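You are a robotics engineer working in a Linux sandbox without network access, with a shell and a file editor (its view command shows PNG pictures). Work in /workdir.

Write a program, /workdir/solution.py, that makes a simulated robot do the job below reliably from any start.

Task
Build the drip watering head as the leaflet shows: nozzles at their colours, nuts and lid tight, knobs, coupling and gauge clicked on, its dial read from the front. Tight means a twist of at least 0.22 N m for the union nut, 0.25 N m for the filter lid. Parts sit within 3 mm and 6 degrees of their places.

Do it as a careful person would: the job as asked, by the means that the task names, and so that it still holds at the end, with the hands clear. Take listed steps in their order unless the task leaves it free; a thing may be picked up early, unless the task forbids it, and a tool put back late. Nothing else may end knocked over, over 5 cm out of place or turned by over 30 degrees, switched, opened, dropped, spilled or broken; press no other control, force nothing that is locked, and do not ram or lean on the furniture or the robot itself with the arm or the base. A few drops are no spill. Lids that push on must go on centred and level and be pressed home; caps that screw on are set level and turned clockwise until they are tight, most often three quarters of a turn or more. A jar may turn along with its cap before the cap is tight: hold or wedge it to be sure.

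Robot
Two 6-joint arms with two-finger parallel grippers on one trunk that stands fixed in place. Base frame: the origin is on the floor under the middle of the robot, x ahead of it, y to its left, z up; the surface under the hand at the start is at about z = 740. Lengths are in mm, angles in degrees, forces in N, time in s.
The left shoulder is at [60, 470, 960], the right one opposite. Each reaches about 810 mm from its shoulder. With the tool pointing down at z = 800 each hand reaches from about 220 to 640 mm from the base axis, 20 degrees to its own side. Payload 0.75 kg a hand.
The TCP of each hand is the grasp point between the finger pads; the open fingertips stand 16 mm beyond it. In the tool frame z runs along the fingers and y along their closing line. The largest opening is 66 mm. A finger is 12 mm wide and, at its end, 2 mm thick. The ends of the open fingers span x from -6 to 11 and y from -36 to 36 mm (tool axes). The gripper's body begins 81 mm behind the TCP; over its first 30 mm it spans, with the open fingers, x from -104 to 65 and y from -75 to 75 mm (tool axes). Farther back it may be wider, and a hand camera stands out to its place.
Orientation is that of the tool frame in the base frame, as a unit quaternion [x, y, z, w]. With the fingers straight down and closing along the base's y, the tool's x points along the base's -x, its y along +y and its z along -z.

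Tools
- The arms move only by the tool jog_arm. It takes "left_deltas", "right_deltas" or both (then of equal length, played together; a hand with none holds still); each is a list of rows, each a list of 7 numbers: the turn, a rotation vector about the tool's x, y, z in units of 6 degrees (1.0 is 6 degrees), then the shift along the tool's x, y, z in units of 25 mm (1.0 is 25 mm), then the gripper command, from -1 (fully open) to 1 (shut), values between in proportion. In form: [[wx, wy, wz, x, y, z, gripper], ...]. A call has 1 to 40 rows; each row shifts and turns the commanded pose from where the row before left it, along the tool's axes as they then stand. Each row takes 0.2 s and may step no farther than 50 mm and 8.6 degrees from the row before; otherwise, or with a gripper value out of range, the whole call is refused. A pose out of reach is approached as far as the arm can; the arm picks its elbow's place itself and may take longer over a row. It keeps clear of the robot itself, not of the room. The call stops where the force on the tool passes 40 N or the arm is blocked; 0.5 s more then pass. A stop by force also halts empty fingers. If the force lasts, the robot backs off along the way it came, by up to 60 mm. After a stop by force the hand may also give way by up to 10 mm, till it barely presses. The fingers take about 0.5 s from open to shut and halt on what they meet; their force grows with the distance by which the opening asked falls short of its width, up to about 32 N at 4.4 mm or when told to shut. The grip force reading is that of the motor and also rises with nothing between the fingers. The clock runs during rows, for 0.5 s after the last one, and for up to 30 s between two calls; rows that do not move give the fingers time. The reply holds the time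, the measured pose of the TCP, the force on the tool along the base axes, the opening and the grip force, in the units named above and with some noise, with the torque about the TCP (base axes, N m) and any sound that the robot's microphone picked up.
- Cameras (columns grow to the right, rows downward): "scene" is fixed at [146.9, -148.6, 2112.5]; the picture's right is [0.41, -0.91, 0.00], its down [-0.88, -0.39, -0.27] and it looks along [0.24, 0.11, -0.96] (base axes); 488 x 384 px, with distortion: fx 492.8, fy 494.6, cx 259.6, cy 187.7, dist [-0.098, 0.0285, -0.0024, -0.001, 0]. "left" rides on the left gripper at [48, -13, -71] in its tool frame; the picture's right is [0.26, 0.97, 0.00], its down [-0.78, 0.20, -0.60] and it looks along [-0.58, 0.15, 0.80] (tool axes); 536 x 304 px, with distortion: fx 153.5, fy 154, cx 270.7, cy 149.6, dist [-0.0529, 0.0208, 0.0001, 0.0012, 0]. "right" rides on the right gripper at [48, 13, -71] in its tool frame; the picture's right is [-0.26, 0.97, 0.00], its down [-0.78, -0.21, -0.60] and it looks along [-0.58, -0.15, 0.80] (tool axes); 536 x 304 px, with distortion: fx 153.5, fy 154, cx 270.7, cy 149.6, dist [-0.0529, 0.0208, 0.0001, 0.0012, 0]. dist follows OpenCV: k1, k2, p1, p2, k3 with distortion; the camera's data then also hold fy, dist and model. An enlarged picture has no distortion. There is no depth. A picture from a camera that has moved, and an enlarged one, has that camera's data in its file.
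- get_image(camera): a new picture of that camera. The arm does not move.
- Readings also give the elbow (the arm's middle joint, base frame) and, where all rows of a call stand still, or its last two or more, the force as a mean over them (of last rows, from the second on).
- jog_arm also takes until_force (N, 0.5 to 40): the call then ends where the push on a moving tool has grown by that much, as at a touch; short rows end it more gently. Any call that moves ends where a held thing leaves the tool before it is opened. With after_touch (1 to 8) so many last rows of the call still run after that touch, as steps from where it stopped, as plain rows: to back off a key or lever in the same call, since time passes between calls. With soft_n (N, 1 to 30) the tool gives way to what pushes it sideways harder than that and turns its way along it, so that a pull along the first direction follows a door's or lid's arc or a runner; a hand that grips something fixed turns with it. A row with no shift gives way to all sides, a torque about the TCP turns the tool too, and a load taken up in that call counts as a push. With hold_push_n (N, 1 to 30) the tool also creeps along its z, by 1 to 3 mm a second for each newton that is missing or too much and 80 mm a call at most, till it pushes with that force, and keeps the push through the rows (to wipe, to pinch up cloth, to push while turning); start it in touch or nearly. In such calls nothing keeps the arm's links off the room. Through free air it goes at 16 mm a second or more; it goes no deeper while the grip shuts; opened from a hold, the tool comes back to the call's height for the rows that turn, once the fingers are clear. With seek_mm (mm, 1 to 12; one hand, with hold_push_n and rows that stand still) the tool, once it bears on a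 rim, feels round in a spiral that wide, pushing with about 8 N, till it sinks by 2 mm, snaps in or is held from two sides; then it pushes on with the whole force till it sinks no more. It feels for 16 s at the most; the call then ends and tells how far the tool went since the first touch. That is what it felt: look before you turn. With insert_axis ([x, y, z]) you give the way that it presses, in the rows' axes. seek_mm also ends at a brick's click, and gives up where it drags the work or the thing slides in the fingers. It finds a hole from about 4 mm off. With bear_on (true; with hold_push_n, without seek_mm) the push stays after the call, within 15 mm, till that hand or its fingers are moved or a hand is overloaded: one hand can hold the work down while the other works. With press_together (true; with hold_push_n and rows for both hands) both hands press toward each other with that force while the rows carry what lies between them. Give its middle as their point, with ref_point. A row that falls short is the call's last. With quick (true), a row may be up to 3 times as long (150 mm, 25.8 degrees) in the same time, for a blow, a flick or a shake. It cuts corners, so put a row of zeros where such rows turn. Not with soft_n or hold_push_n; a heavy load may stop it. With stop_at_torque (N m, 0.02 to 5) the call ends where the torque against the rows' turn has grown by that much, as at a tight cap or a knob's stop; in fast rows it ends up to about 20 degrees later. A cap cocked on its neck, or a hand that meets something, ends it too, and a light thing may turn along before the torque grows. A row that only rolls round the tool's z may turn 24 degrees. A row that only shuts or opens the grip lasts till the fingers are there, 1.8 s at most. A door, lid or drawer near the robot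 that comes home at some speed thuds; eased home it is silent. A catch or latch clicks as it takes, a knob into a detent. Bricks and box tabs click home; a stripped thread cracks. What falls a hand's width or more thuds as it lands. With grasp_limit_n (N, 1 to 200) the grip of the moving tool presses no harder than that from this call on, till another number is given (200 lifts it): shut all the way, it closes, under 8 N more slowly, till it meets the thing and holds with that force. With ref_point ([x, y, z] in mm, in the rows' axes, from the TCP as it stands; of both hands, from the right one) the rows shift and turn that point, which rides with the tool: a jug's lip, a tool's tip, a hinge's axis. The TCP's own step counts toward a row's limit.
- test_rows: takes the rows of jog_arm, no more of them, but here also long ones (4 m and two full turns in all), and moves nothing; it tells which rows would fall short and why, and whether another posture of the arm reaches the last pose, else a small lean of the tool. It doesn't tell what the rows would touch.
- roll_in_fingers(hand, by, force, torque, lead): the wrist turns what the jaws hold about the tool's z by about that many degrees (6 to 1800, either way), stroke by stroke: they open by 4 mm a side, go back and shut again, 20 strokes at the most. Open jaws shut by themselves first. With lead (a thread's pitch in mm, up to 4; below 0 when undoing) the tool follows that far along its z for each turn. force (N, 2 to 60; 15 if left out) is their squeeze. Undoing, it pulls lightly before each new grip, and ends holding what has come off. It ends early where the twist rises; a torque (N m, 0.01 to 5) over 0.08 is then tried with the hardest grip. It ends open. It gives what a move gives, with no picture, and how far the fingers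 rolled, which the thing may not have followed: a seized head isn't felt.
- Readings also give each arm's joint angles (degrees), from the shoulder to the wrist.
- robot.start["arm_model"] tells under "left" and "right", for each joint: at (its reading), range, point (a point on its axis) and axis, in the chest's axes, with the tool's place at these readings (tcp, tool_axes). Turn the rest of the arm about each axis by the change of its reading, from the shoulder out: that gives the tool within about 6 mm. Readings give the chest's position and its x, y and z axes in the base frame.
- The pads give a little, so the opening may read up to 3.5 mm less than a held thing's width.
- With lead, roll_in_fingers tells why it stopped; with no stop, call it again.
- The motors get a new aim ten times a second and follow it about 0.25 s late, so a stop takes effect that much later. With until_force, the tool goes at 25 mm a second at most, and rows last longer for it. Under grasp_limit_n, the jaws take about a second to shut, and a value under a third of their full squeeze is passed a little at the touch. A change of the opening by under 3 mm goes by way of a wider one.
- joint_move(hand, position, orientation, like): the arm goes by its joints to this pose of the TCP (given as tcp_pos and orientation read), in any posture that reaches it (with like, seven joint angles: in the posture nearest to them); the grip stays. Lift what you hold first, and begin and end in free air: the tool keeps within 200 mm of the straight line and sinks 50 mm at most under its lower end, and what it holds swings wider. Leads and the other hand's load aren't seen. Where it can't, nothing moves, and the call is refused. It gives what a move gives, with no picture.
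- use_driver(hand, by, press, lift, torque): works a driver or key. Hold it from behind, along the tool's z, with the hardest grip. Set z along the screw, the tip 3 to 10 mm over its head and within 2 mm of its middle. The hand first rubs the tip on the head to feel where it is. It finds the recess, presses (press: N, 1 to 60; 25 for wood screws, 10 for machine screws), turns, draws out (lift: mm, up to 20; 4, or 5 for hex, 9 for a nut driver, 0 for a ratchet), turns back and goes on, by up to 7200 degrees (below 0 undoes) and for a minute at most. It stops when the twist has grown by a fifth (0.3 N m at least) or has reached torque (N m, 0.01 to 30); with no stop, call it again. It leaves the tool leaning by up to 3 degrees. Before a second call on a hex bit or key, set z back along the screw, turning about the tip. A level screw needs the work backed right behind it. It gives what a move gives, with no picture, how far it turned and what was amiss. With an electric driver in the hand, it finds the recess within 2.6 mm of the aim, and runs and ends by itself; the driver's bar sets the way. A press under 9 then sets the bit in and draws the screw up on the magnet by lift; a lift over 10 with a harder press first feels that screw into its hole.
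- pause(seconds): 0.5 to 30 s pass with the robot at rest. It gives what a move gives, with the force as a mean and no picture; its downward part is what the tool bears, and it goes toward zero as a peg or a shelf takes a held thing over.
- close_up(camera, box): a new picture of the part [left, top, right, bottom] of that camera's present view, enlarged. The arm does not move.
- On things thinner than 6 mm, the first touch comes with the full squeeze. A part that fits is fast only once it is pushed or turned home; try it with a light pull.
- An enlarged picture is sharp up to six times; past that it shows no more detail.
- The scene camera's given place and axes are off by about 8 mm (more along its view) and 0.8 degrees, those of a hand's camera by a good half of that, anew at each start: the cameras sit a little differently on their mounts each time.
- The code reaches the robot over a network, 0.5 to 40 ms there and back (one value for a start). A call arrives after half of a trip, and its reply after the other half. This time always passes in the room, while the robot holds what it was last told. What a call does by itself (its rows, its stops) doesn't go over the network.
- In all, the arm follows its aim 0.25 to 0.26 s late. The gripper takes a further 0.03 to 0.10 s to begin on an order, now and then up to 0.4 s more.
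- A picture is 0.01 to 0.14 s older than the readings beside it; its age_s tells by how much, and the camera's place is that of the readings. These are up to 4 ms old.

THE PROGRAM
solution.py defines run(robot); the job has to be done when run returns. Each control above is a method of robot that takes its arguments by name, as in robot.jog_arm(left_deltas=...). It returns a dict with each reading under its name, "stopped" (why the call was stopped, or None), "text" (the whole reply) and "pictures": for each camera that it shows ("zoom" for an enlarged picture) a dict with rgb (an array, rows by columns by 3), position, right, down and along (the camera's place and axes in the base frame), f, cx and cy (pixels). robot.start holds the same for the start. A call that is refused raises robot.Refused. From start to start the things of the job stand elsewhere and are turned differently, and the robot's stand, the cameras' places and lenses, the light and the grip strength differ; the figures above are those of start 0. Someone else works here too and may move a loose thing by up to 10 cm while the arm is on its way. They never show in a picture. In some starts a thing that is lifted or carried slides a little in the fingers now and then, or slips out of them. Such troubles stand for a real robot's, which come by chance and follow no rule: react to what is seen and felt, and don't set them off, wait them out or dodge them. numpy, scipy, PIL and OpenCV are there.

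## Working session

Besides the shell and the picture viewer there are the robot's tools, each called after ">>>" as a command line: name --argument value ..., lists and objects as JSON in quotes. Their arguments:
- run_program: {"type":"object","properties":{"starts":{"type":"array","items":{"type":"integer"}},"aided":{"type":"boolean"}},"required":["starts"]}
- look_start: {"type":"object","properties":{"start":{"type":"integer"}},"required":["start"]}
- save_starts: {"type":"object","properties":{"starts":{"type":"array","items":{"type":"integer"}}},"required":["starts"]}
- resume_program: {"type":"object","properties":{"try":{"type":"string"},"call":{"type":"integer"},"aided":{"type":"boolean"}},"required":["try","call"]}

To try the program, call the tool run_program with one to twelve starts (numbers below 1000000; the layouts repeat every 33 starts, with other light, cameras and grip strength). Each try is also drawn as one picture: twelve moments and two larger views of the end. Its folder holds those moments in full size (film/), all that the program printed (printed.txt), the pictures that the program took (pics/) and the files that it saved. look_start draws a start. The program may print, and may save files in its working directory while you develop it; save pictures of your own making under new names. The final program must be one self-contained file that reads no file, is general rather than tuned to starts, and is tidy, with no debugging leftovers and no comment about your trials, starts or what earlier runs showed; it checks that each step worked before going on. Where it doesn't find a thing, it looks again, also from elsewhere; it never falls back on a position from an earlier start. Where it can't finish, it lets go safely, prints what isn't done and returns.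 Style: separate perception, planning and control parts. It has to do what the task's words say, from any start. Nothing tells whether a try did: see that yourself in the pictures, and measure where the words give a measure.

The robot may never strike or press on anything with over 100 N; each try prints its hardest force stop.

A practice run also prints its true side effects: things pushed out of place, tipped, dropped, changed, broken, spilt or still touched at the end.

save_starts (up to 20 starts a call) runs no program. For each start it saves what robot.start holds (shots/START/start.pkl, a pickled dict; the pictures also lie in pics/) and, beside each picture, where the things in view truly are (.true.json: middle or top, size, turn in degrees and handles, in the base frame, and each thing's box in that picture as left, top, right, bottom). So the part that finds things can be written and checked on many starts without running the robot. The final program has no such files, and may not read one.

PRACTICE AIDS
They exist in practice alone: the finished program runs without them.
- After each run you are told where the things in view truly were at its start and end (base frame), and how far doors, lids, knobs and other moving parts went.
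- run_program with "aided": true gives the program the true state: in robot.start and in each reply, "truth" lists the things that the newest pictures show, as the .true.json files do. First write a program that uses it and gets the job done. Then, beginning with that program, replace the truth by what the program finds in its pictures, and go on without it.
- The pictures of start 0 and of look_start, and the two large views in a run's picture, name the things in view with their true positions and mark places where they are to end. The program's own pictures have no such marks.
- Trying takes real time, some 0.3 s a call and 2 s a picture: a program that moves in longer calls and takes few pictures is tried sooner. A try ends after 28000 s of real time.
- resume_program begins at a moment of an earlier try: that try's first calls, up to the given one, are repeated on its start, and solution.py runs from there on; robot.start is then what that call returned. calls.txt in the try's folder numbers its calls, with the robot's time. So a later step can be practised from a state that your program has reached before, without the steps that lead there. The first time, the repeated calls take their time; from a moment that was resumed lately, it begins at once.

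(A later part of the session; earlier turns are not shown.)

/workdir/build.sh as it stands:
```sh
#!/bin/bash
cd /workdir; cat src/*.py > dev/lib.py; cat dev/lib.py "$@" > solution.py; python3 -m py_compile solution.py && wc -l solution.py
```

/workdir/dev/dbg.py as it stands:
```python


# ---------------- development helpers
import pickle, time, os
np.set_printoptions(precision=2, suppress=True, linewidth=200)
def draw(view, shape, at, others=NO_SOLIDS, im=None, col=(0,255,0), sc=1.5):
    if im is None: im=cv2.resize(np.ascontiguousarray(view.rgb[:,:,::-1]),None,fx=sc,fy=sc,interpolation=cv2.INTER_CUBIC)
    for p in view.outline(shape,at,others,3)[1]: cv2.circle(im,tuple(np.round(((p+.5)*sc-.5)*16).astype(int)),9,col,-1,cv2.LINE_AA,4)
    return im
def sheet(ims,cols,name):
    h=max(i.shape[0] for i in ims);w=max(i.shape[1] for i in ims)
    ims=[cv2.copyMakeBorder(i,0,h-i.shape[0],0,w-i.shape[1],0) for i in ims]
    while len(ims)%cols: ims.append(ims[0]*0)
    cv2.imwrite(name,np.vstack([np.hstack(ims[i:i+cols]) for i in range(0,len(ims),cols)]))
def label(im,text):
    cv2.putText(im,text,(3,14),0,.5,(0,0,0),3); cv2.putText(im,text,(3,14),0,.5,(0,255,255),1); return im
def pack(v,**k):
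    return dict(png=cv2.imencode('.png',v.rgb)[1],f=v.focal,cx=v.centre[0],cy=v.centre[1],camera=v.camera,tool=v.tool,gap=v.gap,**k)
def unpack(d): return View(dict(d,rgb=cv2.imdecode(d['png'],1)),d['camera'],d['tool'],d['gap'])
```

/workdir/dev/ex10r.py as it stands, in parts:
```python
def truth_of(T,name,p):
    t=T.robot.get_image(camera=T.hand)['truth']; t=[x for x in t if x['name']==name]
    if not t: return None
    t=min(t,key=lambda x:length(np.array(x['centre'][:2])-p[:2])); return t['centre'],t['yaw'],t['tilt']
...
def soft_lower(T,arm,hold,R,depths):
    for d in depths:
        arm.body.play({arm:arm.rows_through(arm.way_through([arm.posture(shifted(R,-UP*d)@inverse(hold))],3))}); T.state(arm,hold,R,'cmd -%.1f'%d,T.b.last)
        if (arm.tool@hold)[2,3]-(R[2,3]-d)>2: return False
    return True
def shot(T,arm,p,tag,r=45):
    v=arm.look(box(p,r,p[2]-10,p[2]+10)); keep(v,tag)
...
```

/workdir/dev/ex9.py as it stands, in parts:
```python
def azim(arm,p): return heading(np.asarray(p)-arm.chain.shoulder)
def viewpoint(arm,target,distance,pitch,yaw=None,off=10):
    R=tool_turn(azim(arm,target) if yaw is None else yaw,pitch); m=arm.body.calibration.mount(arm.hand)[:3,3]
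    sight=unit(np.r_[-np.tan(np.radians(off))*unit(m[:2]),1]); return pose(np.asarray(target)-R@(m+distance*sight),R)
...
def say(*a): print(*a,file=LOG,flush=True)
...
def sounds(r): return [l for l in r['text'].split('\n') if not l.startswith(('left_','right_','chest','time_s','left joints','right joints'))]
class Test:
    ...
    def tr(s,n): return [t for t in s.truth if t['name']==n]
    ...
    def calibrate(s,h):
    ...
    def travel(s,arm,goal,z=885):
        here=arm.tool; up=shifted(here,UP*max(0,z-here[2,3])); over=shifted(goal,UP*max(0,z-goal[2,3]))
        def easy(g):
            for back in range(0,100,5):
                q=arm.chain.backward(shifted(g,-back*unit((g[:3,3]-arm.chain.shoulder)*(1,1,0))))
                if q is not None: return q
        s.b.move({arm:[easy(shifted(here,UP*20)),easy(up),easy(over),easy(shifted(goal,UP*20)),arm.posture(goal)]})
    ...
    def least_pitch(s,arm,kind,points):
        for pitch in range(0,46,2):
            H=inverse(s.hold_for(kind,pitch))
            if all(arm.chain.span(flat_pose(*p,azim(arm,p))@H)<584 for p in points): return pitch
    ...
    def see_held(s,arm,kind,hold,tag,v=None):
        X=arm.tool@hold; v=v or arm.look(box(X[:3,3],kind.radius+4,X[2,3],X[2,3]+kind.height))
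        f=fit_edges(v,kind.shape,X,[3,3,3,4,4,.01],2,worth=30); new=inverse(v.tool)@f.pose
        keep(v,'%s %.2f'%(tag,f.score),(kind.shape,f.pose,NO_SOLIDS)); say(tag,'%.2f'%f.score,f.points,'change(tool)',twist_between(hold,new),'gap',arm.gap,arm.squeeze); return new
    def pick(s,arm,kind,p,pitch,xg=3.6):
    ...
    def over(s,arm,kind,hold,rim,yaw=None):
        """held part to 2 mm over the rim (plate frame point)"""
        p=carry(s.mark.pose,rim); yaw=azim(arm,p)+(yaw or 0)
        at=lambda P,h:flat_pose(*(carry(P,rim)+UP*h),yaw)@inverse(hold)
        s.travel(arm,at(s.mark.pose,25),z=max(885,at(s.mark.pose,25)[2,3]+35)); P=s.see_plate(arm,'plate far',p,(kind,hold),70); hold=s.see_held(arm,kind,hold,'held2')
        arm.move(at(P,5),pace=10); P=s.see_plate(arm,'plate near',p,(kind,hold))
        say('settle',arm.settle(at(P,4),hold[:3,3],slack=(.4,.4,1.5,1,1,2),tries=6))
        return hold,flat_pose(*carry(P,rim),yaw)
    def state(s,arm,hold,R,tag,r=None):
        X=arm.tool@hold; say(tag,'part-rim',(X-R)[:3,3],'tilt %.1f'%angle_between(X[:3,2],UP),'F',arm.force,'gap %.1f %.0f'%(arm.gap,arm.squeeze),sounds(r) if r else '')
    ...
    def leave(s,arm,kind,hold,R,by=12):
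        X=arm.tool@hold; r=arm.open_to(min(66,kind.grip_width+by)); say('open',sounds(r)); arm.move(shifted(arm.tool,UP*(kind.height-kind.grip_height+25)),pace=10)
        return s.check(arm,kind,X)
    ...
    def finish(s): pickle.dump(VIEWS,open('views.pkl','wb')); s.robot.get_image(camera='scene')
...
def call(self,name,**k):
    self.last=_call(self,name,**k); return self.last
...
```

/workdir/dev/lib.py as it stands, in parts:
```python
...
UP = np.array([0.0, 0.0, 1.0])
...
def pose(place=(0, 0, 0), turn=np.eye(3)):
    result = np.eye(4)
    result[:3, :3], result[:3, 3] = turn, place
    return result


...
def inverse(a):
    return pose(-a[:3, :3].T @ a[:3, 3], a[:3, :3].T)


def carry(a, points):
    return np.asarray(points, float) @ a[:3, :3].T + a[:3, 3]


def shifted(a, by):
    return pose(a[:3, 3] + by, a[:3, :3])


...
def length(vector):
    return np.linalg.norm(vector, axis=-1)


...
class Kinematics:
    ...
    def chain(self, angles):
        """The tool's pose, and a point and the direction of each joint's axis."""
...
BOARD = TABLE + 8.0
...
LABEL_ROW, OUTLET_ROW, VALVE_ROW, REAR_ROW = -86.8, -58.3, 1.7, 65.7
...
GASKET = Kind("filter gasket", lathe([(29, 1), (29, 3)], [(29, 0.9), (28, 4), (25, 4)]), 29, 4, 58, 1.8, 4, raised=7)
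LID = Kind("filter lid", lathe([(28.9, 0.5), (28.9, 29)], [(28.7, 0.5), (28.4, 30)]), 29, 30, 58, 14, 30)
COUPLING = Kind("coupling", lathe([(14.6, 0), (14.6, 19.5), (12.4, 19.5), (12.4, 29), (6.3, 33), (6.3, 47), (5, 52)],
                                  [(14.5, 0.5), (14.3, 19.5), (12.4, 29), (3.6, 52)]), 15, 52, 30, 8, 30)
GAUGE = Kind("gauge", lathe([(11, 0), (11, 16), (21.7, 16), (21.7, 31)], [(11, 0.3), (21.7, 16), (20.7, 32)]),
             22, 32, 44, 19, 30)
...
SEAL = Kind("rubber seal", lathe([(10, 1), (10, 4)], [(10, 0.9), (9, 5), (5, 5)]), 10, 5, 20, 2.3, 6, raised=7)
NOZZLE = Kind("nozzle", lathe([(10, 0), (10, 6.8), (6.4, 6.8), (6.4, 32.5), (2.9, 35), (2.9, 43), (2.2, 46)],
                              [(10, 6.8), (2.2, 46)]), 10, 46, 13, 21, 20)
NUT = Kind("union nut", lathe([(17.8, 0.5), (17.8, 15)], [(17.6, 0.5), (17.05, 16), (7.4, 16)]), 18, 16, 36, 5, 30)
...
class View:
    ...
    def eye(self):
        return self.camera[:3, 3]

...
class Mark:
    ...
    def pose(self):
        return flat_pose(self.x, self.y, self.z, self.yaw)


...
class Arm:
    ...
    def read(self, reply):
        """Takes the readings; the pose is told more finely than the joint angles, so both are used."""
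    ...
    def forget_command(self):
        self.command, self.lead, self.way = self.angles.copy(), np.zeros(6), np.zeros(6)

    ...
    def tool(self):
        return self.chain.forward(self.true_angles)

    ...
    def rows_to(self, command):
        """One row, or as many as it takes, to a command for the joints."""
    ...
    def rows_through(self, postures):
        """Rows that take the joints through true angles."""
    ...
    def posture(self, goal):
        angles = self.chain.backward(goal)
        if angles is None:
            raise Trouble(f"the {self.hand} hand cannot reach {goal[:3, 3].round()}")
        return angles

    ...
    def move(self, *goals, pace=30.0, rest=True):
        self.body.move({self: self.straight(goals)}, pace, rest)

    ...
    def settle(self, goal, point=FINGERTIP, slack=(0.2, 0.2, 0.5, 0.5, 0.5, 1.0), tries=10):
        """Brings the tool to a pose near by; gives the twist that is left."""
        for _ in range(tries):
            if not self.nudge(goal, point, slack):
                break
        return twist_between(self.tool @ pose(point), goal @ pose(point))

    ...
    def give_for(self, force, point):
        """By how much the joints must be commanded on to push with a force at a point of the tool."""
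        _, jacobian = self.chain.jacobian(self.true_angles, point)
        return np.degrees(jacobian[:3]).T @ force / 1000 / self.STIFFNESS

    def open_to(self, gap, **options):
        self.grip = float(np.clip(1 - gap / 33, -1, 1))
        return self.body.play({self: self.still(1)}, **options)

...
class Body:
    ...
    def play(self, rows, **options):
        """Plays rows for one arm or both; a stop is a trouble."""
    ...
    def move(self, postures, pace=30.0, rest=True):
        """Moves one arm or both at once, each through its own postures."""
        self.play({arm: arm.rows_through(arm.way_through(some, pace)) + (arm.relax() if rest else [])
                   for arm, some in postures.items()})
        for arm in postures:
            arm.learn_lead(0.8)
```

```bash
cd /workdir; for s in 58 91; do echo "#### $s"; tail -n +5 runs/020_start$s/log.txt | cut -c1-170 | sed 's/part-rim//; s/  */ /g'; done
```

```text
#### 58
=== pick filter lid [ 545. -170. 748.] pitch 0
filter lid far 0.87 127 [-0.42 3.51 -1.98]
near 0.84 191 [-0.27 0.17 -0.4 ]
settle [ 0.32 -0.25 -0.6 0.25 0.14 -0.28]
sink [ 2.07 1.09 0.25 0.66 -0.47 0.01]
at 0.76 199 [-0.48 0.1 -0.02]
true miss [ 1.45 1. 0.28 0.66 -0.47 0.01]
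closed 56.4 30.9 [] [ 0.54 0.54 0.45 0.34 -0.33 0.07]
56.4 30.6
held 0.85 194 change(tool) [-0.25 0.02 0.29 0.31 -0.69 -0. ] gap 56.4 31.4
plate far 0.81 543 [-1. 0.73 -0.14] [ 0.27 -0.11 -0.11]
held2 0.87 190 change(tool) [ 0.06 0.07 -0.08 -0.1 -0.07 -0. ] gap 56.4 30.7
plate near 0.78 382 [-1.09 0.09 0.49] [ 0.14 -0.71 -0.18]
settle [-1.28 -1.91 -3.07 -0.49 -0.3 0.03]
cmd --1.0 [-0.87 1.27 1.53] tilt 0.4 F [1.2 1.8 4.1] gap 56.4 31 []
cmd -1.0 [-1.26 0.97 -0.63] tilt 0.4 F [1.9 1.7 4.2] gap 56.4 31 []
cmd -3.0 [-1.17 1.07 -1.18] tilt 0.3 F [ -6.1 -12.5 4.1] gap 56.4 31 []
cmd -5.0 [-1.22 1.09 -1.15] tilt 0.2 F [-3.3 -6.4 8. ] gap 56.4 31 []
turn q -123.6 c-q 0.87 Tz 0.07 [ 1.14 -0.16 -4.59] [-4.5 -9.7 2.6] gap 56.4 31 [] ([298.0, 36.0, 830.0], 64.0, 0)
turn q -103.4 c-q 0.66 Tz 0.05 [ 0.98 0. -4.98] [ -6.4 -12.8 2.4] gap 56.6 30 [] ([298.0, 36.0, 830.0], 44.0, 0)
turn q -83.2 c-q 0.47 Tz 0.01 [ 1.36 0.16 -5.49] [ 0. -0.2 5.6] gap 56.6 31 [] ([298.0, 36.0, 830.0], 24.0, 0)
turn q -63.4 c-q 0.69 Tz 0.09 [ 1.2 0.22 -5.77] [-1.8 -3.2 4.9] gap 56.6 31 [] ([298.0, 36.0, 830.0], 4.0, 0)
turn q -43.4 c-q 0.67 Tz 0.08 [ 1.24 0.32 -5.82] [-0.3 -1.5 4.2] gap 56.6 30 [] ([298.0, 36.0, 830.0], -16.0, 0)
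turn q -23.4 c-q 0.63 Tz 0.05 [ 1.07 0.33 -6.1 ] [-1.9 -4.3 3.7] gap 56.6 31 [] ([298.0, 36.0, 830.0], -37.0, 0)
turn q -3.5 c-q 0.73 Tz 0.06 [ 1.17 0.41 -6.41] [3. 6.3 7. ] gap 56.6 31 [] ([298.0, 36.0, 829.0], -57.0, 0)
turn q 16.5 c-q 0.75 Tz 0.07 [ 1.61 0.47 -6.6 ] [3.1 5.6 7.1] gap 56.6 30 [] ([298.0, 36.0, 829.0], -77.0, 0)
turn q 36.2 c-q 1.07 Tz 0.10 [ 1.65 0.44 -7.02] [1.9 5.6 7.1] gap 56.4 31 [] ([298.0, 36.0, 829.0], -96.0, 0)
turn q 42.4 c-q 0.89 Tz 0.12 [ 1.7 0.46 -7.13] [ 4.9 11.7 8.6] gap 56.4 31 [] ([298.0, 36.0, 829.0], -102.0, 0)
turn q 48.6 c-q 0.68 Tz 0.05 [ 1.41 0.32 -7.36] [ 5.5 12.2 8. ] gap 56.4 31 [] ([298.0, 36.0, 829.0], -109.0, 0)
turn q 54.6 c-q 0.68 Tz 0.12 [ 1.39 0.26 -7.46] [ -4.5 -10.1 -1.3] gap 56.4 31 [] ([298.0, 36.0, 829.0], -115.0, 0)
turn q 60.7 c-q 0.58 Tz 0.03 [ 1.31 0.16 -7.55] [0.6 2. 4. ] gap 56.4 31 [] ([298.0, 36.0, 829.0], -121.0, 0)
turn q 66.8 c-q 0.49 Tz 0.09 [ 1.34 0.25 -7.66] [-0.5 -0.9 3.1] gap 56.4 31 [] ([298.0, 36.0, 829.0], -127.0, 0)
turn q 72.7 c-q 0.57 Tz 0.02 [ 1.34 0.15 -7.88] [-0.5 -0.5 3.6] gap 56.4 31 [] ([298.0, 36.0, 829.0], -133.0, 0)
turn q 78.6 c-q 0.65 Tz 0.05 [ 1.33 0.06 -7.88] [1. 4.8 3.1] gap 56.4 30 [] ([298.0, 36.0, 829.0], -139.0, 0)
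turn q 84.5 c-q 0.78 Tz 0.02 [ 1.38 -0.06 -8.25] [0.2 0. 2.1] gap 56.4 30 [] ([298.0, 36.0, 829.0], -145.0, 0)
turn q 90.7 c-q 0.58 Tz 0.02 [ 1.35 -0.03 -8.32] [2.5 5.6 4. ] gap 56.6 31 [] ([298.0, 36.0, 829.0], -151.0, 0)
turn q 96.5 c-q 0.76 Tz 0.06 [ 1.42 -0.04 -8.55] [2.2 4.5 3. ] gap 56.6 31 [] ([298.0, 36.0, 829.0], -157.0, 0)
turn q 102.5 c-q 0.77 Tz 0.07 [ 1.41 -0.08 -8.54] [3.1 4.1 3.7] gap 56.6 31 [] ([298.0, 36.0, 828.0], -163.0, 0)
turn q 108.8 c-q 0.46 Tz 0.05 [ 1.37 -0.18 -8.63] [2.5 4.9 3.6] gap 56.6 31 [] ([298.0, 36.0, 828.0], -169.0, 0)
turn q 114.7 c-q 0.55 Tz 0.06 [ 1.34 -0.14 -8.75] [ 7. 15.9 6.3] gap 56.6 30 [] ([298.0, 36.0, 828.0], -175.0, 0)
turn q 120.8 c-q 0.48 Tz 0.05 [ 1.2 -0.11 -8.57] [-0.5 -1.9 1.7] gap 56.6 31 [] ([298.0, 36.0, 828.0], 179.0, 0)
turn q 126.5 c-q 0.77 Tz 0.08 [ 1.21 -0.23 -8.57] [-3.5 -6.7 -2.1] gap 56.6 30 [] ([298.0, 36.0, 828.0], 173.0, 0)
turn q 132.3 c-q 0.97 Tz 0.15 [ 1.13 -0.26 -8.67] [ -5.1 -11.1 -1.7] gap 56.6 31 [] ([298.0, 36.0, 828.0], 167.0, 0)
turn q 138.6 c-q 0.65 Tz 0.09 [ 1.18 -0.24 -8.69] [-3.1 -6. -1.1] gap 56.6 31 [] ([298.0, 36.0, 828.0], 161.0, 0)
turn q 144.6 c-q 0.66 Tz 0.08 [ 1.2 -0.28 -8.78] [-2.8 -3.8 0.5] gap 56.6 31 [] ([298.0, 36.0, 828.0], 155.0, 0)
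settle [-0.36 -0.17 -1.73 0. 0.05 -0.07]
regrip q -134.8 c-q 0.08 Tz 0.02 [ 0.33 -0.27 0.73] [ 0.5 1.9 -1.2] gap 56.1 31 [] ([298.0, 36.0, 828.0], 155.0, 0)
turn q -115.8 c-q 1.03 Tz 0.08 [ 0.59 -0.41 0.61] [-0.2 0.3 -2.5] gap 56.1 31 [] ([298.0, 36.0, 828.0], 136.0, 0)
turn q -109.6 c-q 0.87 Tz 0.07 [ 0.55 -0.45 0.73] [-0.2 -1.8 -0.7] gap 56.1 32 [] ([298.0, 36.0, 828.0], 130.0, 0)
turn q -103.5 c-q 0.78 Tz 0.11 [ 0.58 -0.21 0.61] [-0.1 -2.3 -1.3] gap 56.1 31 [] ([298.0, 36.0, 828.0], 124.0, 0)
turn q -97.3 c-q 0.60 Tz 0.09 [ 0.57 -0.26 0.64] [-1.3 -2.4 -2.4] gap 56.1 31 [] ([298.0, 36.0, 828.0], 118.0, 0)
turn q -91.3 c-q 0.55 Tz 0.09 [ 0.64 -0.1 0.61] [ 0.2 -0.4 -0.9] gap 56.1 31 [] ([298.0, 36.0, 828.0], 112.0, 0)
turn q -85.3 c-q 0.55 Tz 0.09 [ 0.59 -0.15 0.64] [-0.4 -3.5 -3.7] gap 55.9 31 [] ([298.0, 36.0, 828.0], 106.0, 0)
turn q -79.7 c-q 0.95 Tz 0.13 [ 0.59 -0.12 0.63] [-2.8 -5.7 -4.2] gap 55.9 31 [] ([298.0, 36.0, 828.0], 100.0, 0)
turn q -73.6 c-q 0.86 Tz 0.08 [0.77 0.01 0.65] [ 4.7 9.8 -0.6] gap 55.9 31 [] ([298.0, 36.0, 828.0], 94.0, 0)
turn q -67.4 c-q 0.64 Tz 0.07 [0.71 0.05 0.63] [3.1 4.9 0.2] gap 55.9 30 [] ([298.0, 36.0, 828.0], 88.0, 0)
turn q -61.5 c-q 0.76 Tz 0.09 [0.77 0.11 0.55] [ 2.3 5.3 -1.1] gap 55.9 30 [] ([298.0, 36.0, 828.0], 82.0, 0)
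turn q -55.6 c-q 0.90 Tz 0.09 [0.79 0.2 0.55] [ 2.5 7.9 -0.2] gap 55.9 31 [] ([298.0, 36.0, 827.0], 76.0, 0)
turn q -49.4 c-q 0.68 Tz 0.11 [0.75 0.14 0.55] [-0.3 -1.7 -2.4] gap 55.9 31 [] ([298.0, 36.0, 827.0], 70.0, 0)
turn q -43.7 c-q 0.96 Tz 0.05 [0.87 0.24 0.43] [ 4. 6.5 -0.4] gap 55.9 31 [] ([298.0, 36.0, 827.0], 64.0, 0)
turn q -37.5 c-q 0.77 Tz 0.05 [0.95 0.28 0.43] [2.9 5.9 1.1] gap 55.9 31 [] ([298.0, 36.0, 827.0], 58.0, 0)
turn q -31.4 c-q 0.67 Tz 0.07 [1.03 0.32 0.35] [3.1 7.1 0.7] gap 55.9 31 [] ([298.0, 36.0, 827.0], 52.0, 0)
turn q -25.6 c-q 0.86 Tz 0.05 [1. 0.3 0.34] [ 1.7 6. -0.4] gap 55.9 31 [] ([298.0, 36.0, 827.0], 46.0, 0)
turn q -19.5 c-q 0.77 Tz 0.05 [1.1 0.3 0.34] [ 3.4 5.9 -0.9] gap 55.9 32 [] ([298.0, 36.0, 827.0], 40.0, 0)
turn q -13.4 c-q 0.64 Tz 0.08 [1.09 0.32 0.25] [ 4.6 8.4 -0.2] gap 55.9 30 [] ([298.0, 36.0, 827.0], 34.0, 0)
turn q -7.4 c-q 0.68 Tz 0.05 [1.14 0.27 0.24] [3.4 8.1 0.7] gap 55.9 31 [] ([298.0, 36.0, 827.0], 28.0, 0)
turn q -1.6 c-q 0.87 Tz 0.08 [1.2 0.21 0.15] [2.8 6.4 0.3] gap 55.9 31 [] ([298.0, 36.0, 827.0], 22.0, 0)
turn q 4.3 c-q 0.97 Tz 0.03 [1.28 0.21 0.16] [ 2.7 6.3 -0.8] gap 55.9 31 [] ([298.0, 36.0, 827.0], 16.0, 0)
turn q 10.7 c-q 0.59 Tz 0.06 [1.26 0.24 0.07] [2.7 7.5 0.2] gap 55.9 30 [] ([298.0, 36.0, 827.0], 10.0, 0)
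turn q 16.4 c-q 0.85 Tz 0.05 [1.35 0.17 0.07] [4.3 7.1 0.3] gap 55.9 31 [] ([298.0, 36.0, 827.0], 4.0, 0)
turn q 22.7 c-q 0.58 Tz 0.03 [ 1.17 -0.16 0.07] [ 3.6 7.9 -0.6] gap 55.9 31 [] ([297.0, 35.0, 827.0], -2.0, 0)
turn q 28.5 c-q 0.76 Tz 0.01 [ 1.27 -0.18 -0.06] [ 3.1 5.6 -1.3] gap 55.9 30 [] ([297.0, 35.0, 827.0], -8.0, 0)
turn q 34.6 c-q 0.64 Tz 0.10 [ 1.28 -0.25 -0.06] [ 2.7 7.7 -0.6] gap 55.9 31 [] ([297.0, 35.0, 827.0], -14.0, 0)
turn q 40.7 c-q 0.56 Tz 0.07 [ 1.28 -0.2 -0.04] [ 2.1 6. -0.1] gap 55.9 30 [] ([297.0, 35.0, 827.0], -20.0, 0)
turn q 46.5 c-q 0.78 Tz 0.03 [ 1.35 -0.33 -0.05] [2.5 6. 0.2] gap 55.9 31 [] ([297.0, 35.0, 827.0], -26.0, 0)
turn q 52.6 c-q 0.67 Tz 0.08 [ 1.32 -0.32 -0.05] [ 2.7 6.6 -0.2] gap 55.9 31 [] ([297.0, 35.0, 827.0], -32.0, 0)
turn q 58.4 c-q 0.86 Tz 0.04 [ 1.35 -0.44 -0.05] [ 3.4 8.2 -0.2] gap 55.9 31 [] ([297.0, 35.0, 827.0], -37.0, 0)
turn q 64.6 c-q 0.68 Tz 0.07 [ 1.38 -0.46 -0.05] [2.2 5.8 0.2] gap 55.9 31 [] ([297.0, 35.0, 826.0], -44.0, 0)
turn q 70.8 c-q 0.50 Tz 0.01 [ 1.32 -0.54 -0.05] [3.1 6. 0.1] gap 55.9 31 [] ([297.0, 35.0, 826.0], -50.0, 0)
turn q 76.7 c-q 0.57 Tz 0.05 [ 1.33 -0.62 -0.04] [ 3.3 9.3 -0.6] gap 55.9 31 [] ([297.0, 35.0, 826.0], -56.0, 0)
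turn q 82.6 c-q 0.68 Tz 0.01 [ 1.32 -0.57 -0.02] [ 4.6 8.3 -0.2] gap 55.9 31 [] ([297.0, 35.0, 826.0], -62.0, 0)
turn q 88.6 c-q 0.66 Tz 0.04 [ 1.27 -0.72 -0.04] [3.2 7.8 0.6] gap 55.9 31 [] ([297.0, 35.0, 826.0], -68.0, 0)
turn q 94.6 c-q 0.66 Tz 0.05 [ 1.26 -0.79 0.05] [4. 7.6 0.2] gap 55.9 31 [] ([297.0, 35.0, 826.0], -74.0, 0)
turn q 100.6 c-q 0.68 Tz 0.10 [ 1.27 -0.88 0.05] [ 3.1 8.1 -0.6] gap 55.9 31 [] ([297.0, 35.0, 826.0], -79.0, 0)
turn q 106.7 c-q 0.60 Tz 0.06 [ 1.22 -0.95 0.05] [ 3.8 7.5 -0.1] gap 55.9 31 [] ([297.0, 35.0, 826.0], -86.0, 0)
turn q 112.4 c-q 0.84 Tz 0.08 [ 1.18 -1.02 0.05] [ 2.8 6.8 -0.5] gap 55.9 31 [] ([297.0, 35.0, 826.0], -91.0, 0)
turn q 118.7 c-q 0.56 Tz 0.07 [ 1.1 -1.01 0.05] [3.2 7.2 1.1] gap 55.9 31 [] ([297.0, 35.0, 826.0], -98.0, 0)
turn q 124.5 c-q 0.79 Tz 0.10 [ 1.09 -1.13 0.05] [-2.4 -4. -3.7] gap 55.9 31 [] ([297.0, 35.0, 826.0], -103.0, 0)
turn q 130.6 c-q 0.67 Tz 0.09 [ 1.07 -1.04 -0.06] [ 3.7 7.1 -0.4] gap 55.9 30 [] ([297.0, 35.0, 826.0], -109.0, 0)
turn q 136.5 c-q 0.76 Tz 0.06 [ 0.96 -1.11 -0.07] [3. 6.7 1.3] gap 55.9 31 [] ([297.0, 35.0, 826.0], -115.0, 0)
turn q 142.4 c-q 0.85 Tz 0.11 [ 0.93 -1.12 -0.16] [ 2.5 6.2 -0.4] gap 55.9 31 [] ([297.0, 35.0, 826.0], -121.0, 0)
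settle [-0.05 1.03 -0.83 -0.38 -0.05 -0.16]
regrip q -136.9 c-q 0.06 Tz 0.01 [-0.06 -0.86 -0.22] [-0.3 -1.1 0.5] gap 55.9 32 [] ([297.0, 35.0, 826.0], -121.0, 0)
turn q -117.9 c-q 1.04 Tz 0.08 [-0.13 -0.67 -0.32] [1.6 4.4 0. ] gap 55.9 31 [] ([297.0, 35.0, 826.0], -140.0, 0)
turn q -111.9 c-q 1.07 Tz 0.06 [-0.07 -0.57 -0.32] [ 1.3 3.8 -0.1] gap 55.9 31 [] ([297.0, 35.0, 826.0], -146.0, 0)
turn q -105.6 c-q 0.76 Tz 0.03 [-0.13 -0.46 -0.31] [3.6 7.4 0.2] gap 55.9 31 [] ([297.0, 35.0, 826.0], -152.0, 0)
turn q -99.5 c-q 0.63 Tz 0.05 [-0.13 -0.26 -0.36] [ 3.2 5.9 -0.8] gap 55.9 31 [] ([297.0, 35.0, 825.0], -158.0, 0)
turn q -93.4 c-q 0.55 Tz 0.03 [-0.1 -0.24 -0.36] [ 4.1 8. -0.4] gap 55.9 31 [] ([297.0, 35.0, 825.0], -164.0, 0)
turn q -87.4 c-q 0.55 Tz 0.05 [-0.03 -0.14 -0.36] [ 4.3 8.2 -0.4] gap 55.9 30 [] ([297.0, 35.0, 825.0], -170.0, 0)
turn q -81.6 c-q 0.72 Tz 0.03 [-0.02 -0.02 -0.36] [ 4.3 6.9 -0.4] gap 55.9 31 [] ([297.0, 35.0, 825.0], -176.0, 0)
turn q -75.4 c-q 0.56 Tz 0.04 [ 0.05 0.13 -0.47] [3.7 6.1 0.2] gap 55.9 31 [] ([297.0, 35.0, 825.0], 178.0, 0)
turn q -69.4 c-q 0.52 Tz 0.04 [ 0.1 0.15 -0.48] [3.8 7.8 0.4] gap 55.9 31 [] ([297.0, 35.0, 825.0], 172.0, 0)
turn q -63.4 c-q 0.56 Tz 0.07 [ 0.16 0.23 -0.48] [ 3.9 7.9 -0.5] gap 55.9 31 [] ([297.0, 35.0, 825.0], 166.0, 0)
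turn q -57.5 c-q 0.65 Tz 0.08 [ 0.22 0.3 -0.56] [-2.8 -5.7 -0.5] gap 55.9 31 [] ([297.0, 35.0, 825.0], 160.0, 0)
turn q -51.4 c-q 0.53 Tz 0.06 [ 0.34 0.51 -0.58] [3.9 7.8 0. ] gap 55.9 31 [] ([297.0, 35.0, 825.0], 153.0, 0)
turn q -45.6 c-q 0.74 Tz 0.03 [ 0.46 0.51 -0.64] [3.9 7.3 0.1] gap 55.9 31 [] ([297.0, 35.0, 825.0], 148.0, 0)
turn q -39.4 c-q 0.58 Tz 0.05 [ 0.54 0.55 -0.64] [ 3.6 7.6 -0.4] gap 55.9 31 [] ([297.0, 35.0, 825.0], 142.0, 0)
turn q -33.3 c-q 0.45 Tz 0.07 [ 0.62 0.52 -0.73] [ 3.3 8.2 -0.2] gap 55.9 31 [] ([297.0, 35.0, 825.0], 135.0, 0)
turn q -27.3 c-q 0.42 Tz 0.03 [ 0.71 0.56 -0.72] [2.5 7.6 0.5] gap 55.9 31 [] ([297.0, 35.0, 825.0], 129.0, 0)
turn q -21.6 c-q 0.75 Tz 0.03 [ 0.83 0.63 -0.84] [ 4.7 8. -0.4] gap 55.9 30 [] ([297.0, 35.0, 825.0], 124.0, 0)
turn q -15.6 c-q 0.77 Tz 0.10 [ 0.89 0.5 -0.73] [ -6.7 -15.3 -2.5] gap 55.9 31 [] ([297.0, 35.0, 825.0], 118.0, 0)
turn q -9.9 c-q 1.05 Tz 0.14 [ 0.95 0.47 -0.83] [ -7.1 -14.8 -2.3] gap 55.9 32 [] ([297.0, 35.0, 825.0], 112.0, 0)
turn q -3.8 c-q 0.94 Tz 0.10 [ 1.03 0.39 -0.83] [ -7.4 -16.7 -1.9] gap 55.9 31 [] ([297.0, 35.0, 825.0], 106.0, 0)
turn q 2.4 c-q 0.76 Tz 0.10 [ 1.11 0.39 -0.82] [ -7.3 -15.7 -2.3] gap 55.9 31 [] ([297.0, 35.0, 825.0], 100.0, 0)
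turn q 8.3 c-q 0.87 Tz 0.07 [ 1.4 0.52 -1.04] [ -6. -15. -2.5] gap 55.9 31 [] ([297.0, 35.0, 825.0], 94.0, 0)
turn q 14.5 c-q 0.67 Tz 0.11 [ 1.44 0.41 -1.02] [ -6. -15.4 -2.9] gap 55.9 30 [] ([297.0, 35.0, 825.0], 88.0, 0)
turn q 20.2 c-q 0.96 Tz 0.11 [ 1.59 0.35 -1.15] [ 0.3 0.3 -2.9] gap 55.9 31 [] ([297.0, 35.0, 825.0], 82.0, 0)
turn q 26.3 c-q 0.84 Tz 0.06 [ 1.79 0.46 -1.32] [ 7.6 16.8 2.2] gap 55.9 32 [] ([297.0, 35.0, 824.0], 76.0, 0)
turn q 32.2 c-q 0.97 Tz 0.10 [ 1.69 0.23 -1.32] [-3.5 -8.4 -2.6] gap 55.9 31 [] ([297.0, 35.0, 824.0], 70.0, 0)
turn q 38.3 c-q 0.84 Tz 0.08 [ 1.76 0.05 -1.33] [ -5.2 -12.5 -3.6] gap 55.9 31 [] ([297.0, 35.0, 824.0], 64.0, 0)
turn q 44.3 c-q 0.85 Tz 0.07 [ 1.87 0.09 -1.53] [ 7.5 16.8 1.3] gap 55.9 31 [] ([297.0, 35.0, 824.0], 58.0, 0)
turn q 50.1 c-q 1.02 Tz 0.12 [ 1.77 -0.09 -1.55] [-2. -7.4 -2.4] gap 55.9 30 [] ([297.0, 35.0, 824.0], 52.0, 0)
more q 74.3 c-q 0.85 Tz 0.10 [ 1.92 -0.45 -1.54] [ 4.8 11.4 0.3] gap 55.9 32 [] ([297.0, 35.0, 824.0], 28.0, 0)
more q 98.3 c-q 0.83 Tz 0.08 [ 1.56 -0.99 -1.56] [4.7 9.3 0.6] gap 55.9 31 [] ([297.0, 35.0, 824.0], 3.0, 0)
more q 122.3 c-q 0.84 Tz 0.03 [ 1.13 -1.37 -1.77] [ -5.3 -10.6 -1.4] gap 55.9 31 [] ([297.0, 35.0, 824.0], -21.0, 0)
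more q 146.4 c-q 0.76 Tz 0.04 [ 0.83 -1.46 -1.86] [-4.1 -7.7 -0.5] gap 55.9 31 [] ([297.0, 35.0, 823.0], -45.0, 0)
ease q 146.4 c-q 0.00 Tz -0.05 [ 0.92 -1.46 -1.99] [ 4.9 10.6 0.3] gap 55.9 31 [] ([297.0, 35.0, 823.0], -45.0, 0)
open []
after 0.81 461 [-1.08 -0.71 -0.02] [-0.03 -0.11 0.16]
PLACED filter lid 0.86 [ 0.56 65.52 68.14] tilt 0.7
#### 91
=== pick coupling [ 545. -265. 748.] pitch 0
coupling far 0.82 137 [12.22 -3.36 -0.06]
near 0.76 220 [ 0.11 -0.18 -0.11]
settle [ 0.14 0.05 -0.35 0.55 0.1 -0.19]
sink [ 0.41 0.59 1.77 0.13 -0.09 0.07]
at 0.72 183 [ 0.02 0.14 -1.06]
true miss [ 0.39 0.7 0.72 0.13 -0.09 0.07]
closed 28.4 28.8 [] [ 0.14 0.79 0.73 0.16 -0. 0.05]
28.4 29.0
held 0.72 167 change(tool) [ 0.32 0.07 0.23 -0.16 1.08 -0. ] gap 28.4 28.4
plate far 0.85 177 [-0.37 -0.01 0.09] [-0.22 0.64 -0. ]
held2 0.77 166 change(tool) [-0.05 0.01 -0.17 0.1 -0.28 0. ] gap 28.4 29.3
plate near 0.91 121 [0.5 0.27 0.35] [ 0.1 0.86 -0.12]
settle [-0.77 -1.26 -0.57 -0.76 -0.18 0.19]
cmd --1.0 [-0.34 1.31 2.67] tilt 0.3 F [-3.5 -7.1 2. ] gap 28.4 29 []
cmd -2.0 [-0.27 0.87 -1.55] tilt 0.3 F [-2.7 -3.9 1.8] gap 28.4 30 []
cmd -5.0 [-0.66 0.93 -1.91] tilt 0.3 F [-2.1 -2.3 7. ] gap 28.4 29 []
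press 3 [-1.16 0.45 -6.61] tilt 0.1 F [-4.6 -6.6 5.5] gap 28.4 29 []
press 6 [-1.22 0.35 -7.2 ] tilt 0.1 F [-0.3 -0.3 7.4] gap 28.4 29 []
press 9 [ -1.35 0.2 -10.93] tilt 0.2 F [3.7 5.7 5.1] gap 28.4 29 []
press 12 [ -1.37 0.08 -11.81] tilt 0.2 F [1.3 3.1 7. ] gap 28.4 29 []
press 15 [ -1.78 -0.16 -12.97] tilt 0.3 F [ 3.7 6.2 10.3] gap 28.4 28 []
press 18 [ -1.7 -0.78 -14.1 ] tilt 0.4 F [ 1.7 2.6 11.6] gap 28.4 29 []
open []
after 0.86 221 [ 0.31 -0.1 0.03] [ 0.25 0.26 -0.03]
PLACED coupling 0.81 [-78.15 66.87 53.12] tilt 2.0
=== pick gauge [ 633. -215. 748.] pitch 16
gauge far 0.93 112 [-3.34 8.25 -0.46]
near 0.98 164 [ 0.06 0.5 -0.32]
settle [ 0.48 0.09 -0.21 -0.52 -0.31 -0.5 ]
sink [ 2.77 0.42 0.33 0.14 -0.4 -0.5 ]
at 0.94 176 [-0.22 0.01 -0.22]
true miss [ 2.44 0.39 0.1 0.14 -0.4 -0.5 ]
closed 42.7 28.8 [] [ 1.57 -0. 1.07 0.16 -0.33 -0.37]
42.7 29.0
held 0.92 158 change(tool) [-0.53 -0.07 -1.08 0.37 -0.44 -0.11] gap 42.7 28.5
plate far 0.79 465 [-2.79 -0.29 -0.03] [-0.38 -0.33 -0.12]
held2 0.74 159 change(tool) [ 1.87 -0.1 -1.06 0.74 4.24 -0.24] gap 42.7 29.2
plate near 0.76 381 [-2.16 0.18 0.12] [-0.33 -0.3 -0.12]
settle [ 1.26 -0.26 0.53 0.07 -0.85 -0.64]
cmd --1.0 [-1.37 1.2 3.13] tilt 0.2 F [ 7.6 18.3 -4.2] gap 42.7 29 []
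press 3 [-1.82 -0.17 1.6 ] tilt 0.3 F [ 4.3 12.5 -2.4] gap 42.7 29 []
press 6 [-2.72 -2.31 1.07] tilt 0.4 F [ 4.6 11.6 -1.2] gap 42.7 29 []
press 9 [-1.9 -5.03 -0.64] tilt 0.9 F [-2.7 -7.3 -0.6] gap 42.7 28 []
press 12 [-2.81 -7.41 -1.29] tilt 1.6 F [ -4.4 -10. 1.3] gap 42.7 29 []
press 15 [-2.76 -7.54 -1.59] tilt 1.5 F [-1.2 -0.9 4.5] gap 42.7 28 []
press 18 [ -3.38 -10.08 -6.54] tilt 2.3 F [1.6 4.7 5.3] gap 42.4 28 []
open []
after 0.82 407 [-1.36 -0.39 1.08] [-0.16 -0.08 0.05]
PLACED gauge 0.76 [76.71 63.78 47.68] tilt 14.2
```

```bash
cd /workdir
cat > dev/ex11r.py <<'E'
exec(open('/workdir/dev/ex10r.py').read().split('def screw2')[0])
exec('def soft_lower'+open('/workdir/dev/ex10r.py').read().split('def soft_lower')[1].split('def run')[0])
def screw3(T,arm,hold,R,kind,deeper,fast,mode):
    e=np.eye(6)[5]*np.sign(arm.chain.chain(arm.angles)[2][5]@arm.tool[:3,2])
    def turn(step,n,**k):
        arm.command=arm.command+e*step*n; r=T.b.call('jog_arm',**{arm.hand+'_deltas':[[0,0,step/6,0,0,0,arm.grip]]*n},**k)
        if r['stopped']: arm.forget_command()
        return r
    def note(t,r): say(t,'q %.1f lag %.2f Tz %.2f gap %.1f'%(arm.angles@e,(arm.command-arm.angles)@e-g0,arm.torque[2],arm.gap),sounds(r),truth_of(T,kind.name,R[:3,3]))
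    X=arm.tool@hold; X=pose((*R[:2,3],X[2,3]),R[:3,:3]); hold=shifted(hold,(0,0,-deeper)); hold[:2,3]=0; hard=0
    for stroke in range(9):
        arm.open_to(kind.grip_width+12); n=int((arm.angles@e+150)/20)+1; turn(-(arm.angles@e+150)/n,n)
        arm.settle(pose(X[:3,3]-UP*min(stroke*1.6,8),(arm.tool@hold)[:3,:3])@inverse(hold),hold[:3,3],slack=(.4,.4,2,.7,.7,5),tries=4); r=arm.open_to(0,grasp_limit_n=200); g0=(arm.command-arm.angles)@e
        if stroke<fast: note('fast',turn(20,15)); continue
        while arm.angles@e<145:
            if mode and not hard:
                r=turn(8,max(1,int((152-arm.angles@e)/8)),stop_at_torque=.15); note('guard',r); hard=int(bool(r['stopped']) and mode>1); 
                if r['stopped']: g0=0
                if r['stopped'] and mode==1: note('then',turn(1.5,2)); hard=int((arm.command-arm.angles)@e>1.8)
                continue
            r=turn(5,2) if not hard else turn(2,1+hard//8); lag=(arm.command-arm.angles)@e-g0
            if lag>1.25 or hard: note('turn',r); hard=hard+1 if lag>1.25 else 0
            if hard>16: break
        note('end',r)
        if hard>16: break
    note('ease',turn(-((arm.command-arm.angles)@e-g0)/2,2))
    return hold
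def descend(T,arm,hold,R,seat):
    F=0; z=2
    for k in range(22):
        was=(arm.tool@hold)[2,3]-R[2,3]; q=arm.posture(shifted(R,UP*max(was-(2.5 if not F else .5),-seat-2))@inverse(hold))
        rows=arm.rows_through([q]); c=arm.command.copy(); arm.command=last if k else prev(arm,rows); r=T.b.play({arm:arm.rows_to((arm.command+c+arm.give_for(-UP*F,hold[:3,3]))/2)+arm.rows_to(c+arm.give_for(-UP*F,hold[:3,3]))}); last=arm.command.copy()
        T.state(arm,hold,R,'F %d'%F,r); now=(arm.tool@hold)[2,3]-R[2,3]
        if any('snap' in s for s in sounds(r)): break
        if was-now<1.0: F+=3
        elif was-now>2.5: F=max(0,F-3)
        if F>27: break
def run(robot):
    global prev
    T=Test(robot); n=int(os.getcwd().split('start')[-1]); var=n//33
    try:
        if n%33==11:
            T.hand='left'; arm=T.b.arms['left']; T.calibrate('left'); near=lambda n,p:np.array(min(T.tr(n),key=lambda t:length(np.array(t['centre'][:2])-p))['centre'][:2])
            col=min((-78,78),key=lambda x:length(carry(T.mark.pose,(x,0,0))-arm.chain.shoulder)); NUT.grip_height=3
            for kind,nm,p,rim,depths in((SEAL,'rubber seal',(440,310),(col,OUTLET_ROW,56.4),(-1,1)),(NOZZLE,'red nozzle',(505,380),(col,OUTLET_ROW,56.4),(-1,3,5)),
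                                  (NUT,'union nut',(575,450),(col,OUTLET_ROW,97.5),(-1,20,38,40,41.5,43,44.5,46))):
                p=np.r_[near(nm,p),BOARD+kind.raised]; pitch=T.least_pitch(arm,kind,[p,p+UP*50,carry(T.mark.pose,rim)])
                hold=T.pick(arm,kind,p,pitch,3.6); hold,R=T.over(arm,kind,hold,rim,0); soft_lower(T,arm,hold,R,depths)
                if kind is NUT: hold=screw3(T,arm,hold,R,kind,8,3,var//2)
                T.placed.append((kind,T.leave(arm,kind,hold,R)))
        elif var==0 or var==3:
            T.hand='right'; arm=T.b.arms['right']; T.calibrate('right'); kind=GASKET; p=np.r_[T.tr('filter gasket')[0]['centre'][:2],755]
            v=viewpoint(arm,p,150,25,azim(arm,p),40); T.travel(arm,v); shot(T,arm,p,'side',40)
            for gh,sq in((3.0,2),(3.0,5),(2.0,15),(3.0,30))[::1 if var==0 else -1]:
                kind.grip_height,kind.squeeze=gh,sq
                try:
                    hold=T.pick(arm,kind,p,0); say(truth_of(T,kind.name,p)); arm.move(shifted(arm.tool,-UP*24),pace=6)
                except Trouble as t: say(t,arm.gap,arm.squeeze)
                shot(T,arm,p,'after lift %s %s'%(gh,sq)); say(arm.gap,arm.squeeze); arm.open_to(66); t=truth_of(T,kind.name,p); say(t); p=np.r_[t[0][:2],755]; arm.move(shifted(arm.tool,UP*25))
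        else:
            T.hand='right'; arm=T.b.arms['right']; T.calibrate('right'); lid=np.array(T.tr('filter lid')[0]['centre'][:2])
            jobs=((LID,lid,(0,REAR_ROW,78.4),(-1,1,3,5,7,9,11,13,15,17)),(COUPLING,lid+(0,-95),(-78,REAR_ROW,63.6),18),(GAUGE,lid+(88,-45),(78,REAR_ROW,57.6),12))
            for kind,p,rim,depths in jobs[:1] if var==1 else jobs[1:]:
                p=np.r_[p,BOARD+kind.raised]; pitch=T.least_pitch(arm,kind,[p,p+UP*50,carry(T.mark.pose,rim)+UP*25])
                hold=T.pick(arm,kind,p,pitch,3.6); hold,R=T.over(arm,kind,hold,rim,0)
                if kind is LID: soft_lower(T,arm,hold,R,depths); hold=screw3(T,arm,hold,R,kind,0,3,0)
                else:
                    c0=arm.command.copy(); prev=lambda a,r:c0; descend(T,arm,hold,R,depths); T.see_held(arm,kind,hold,'slip')
                T.placed.append((kind,T.leave(arm,kind,hold,R)))
    finally: T.finish()
E
./build.sh dev/dbg.py dev/ex9.py dev/ex11r.py
```

```text
1030 solution.py
```

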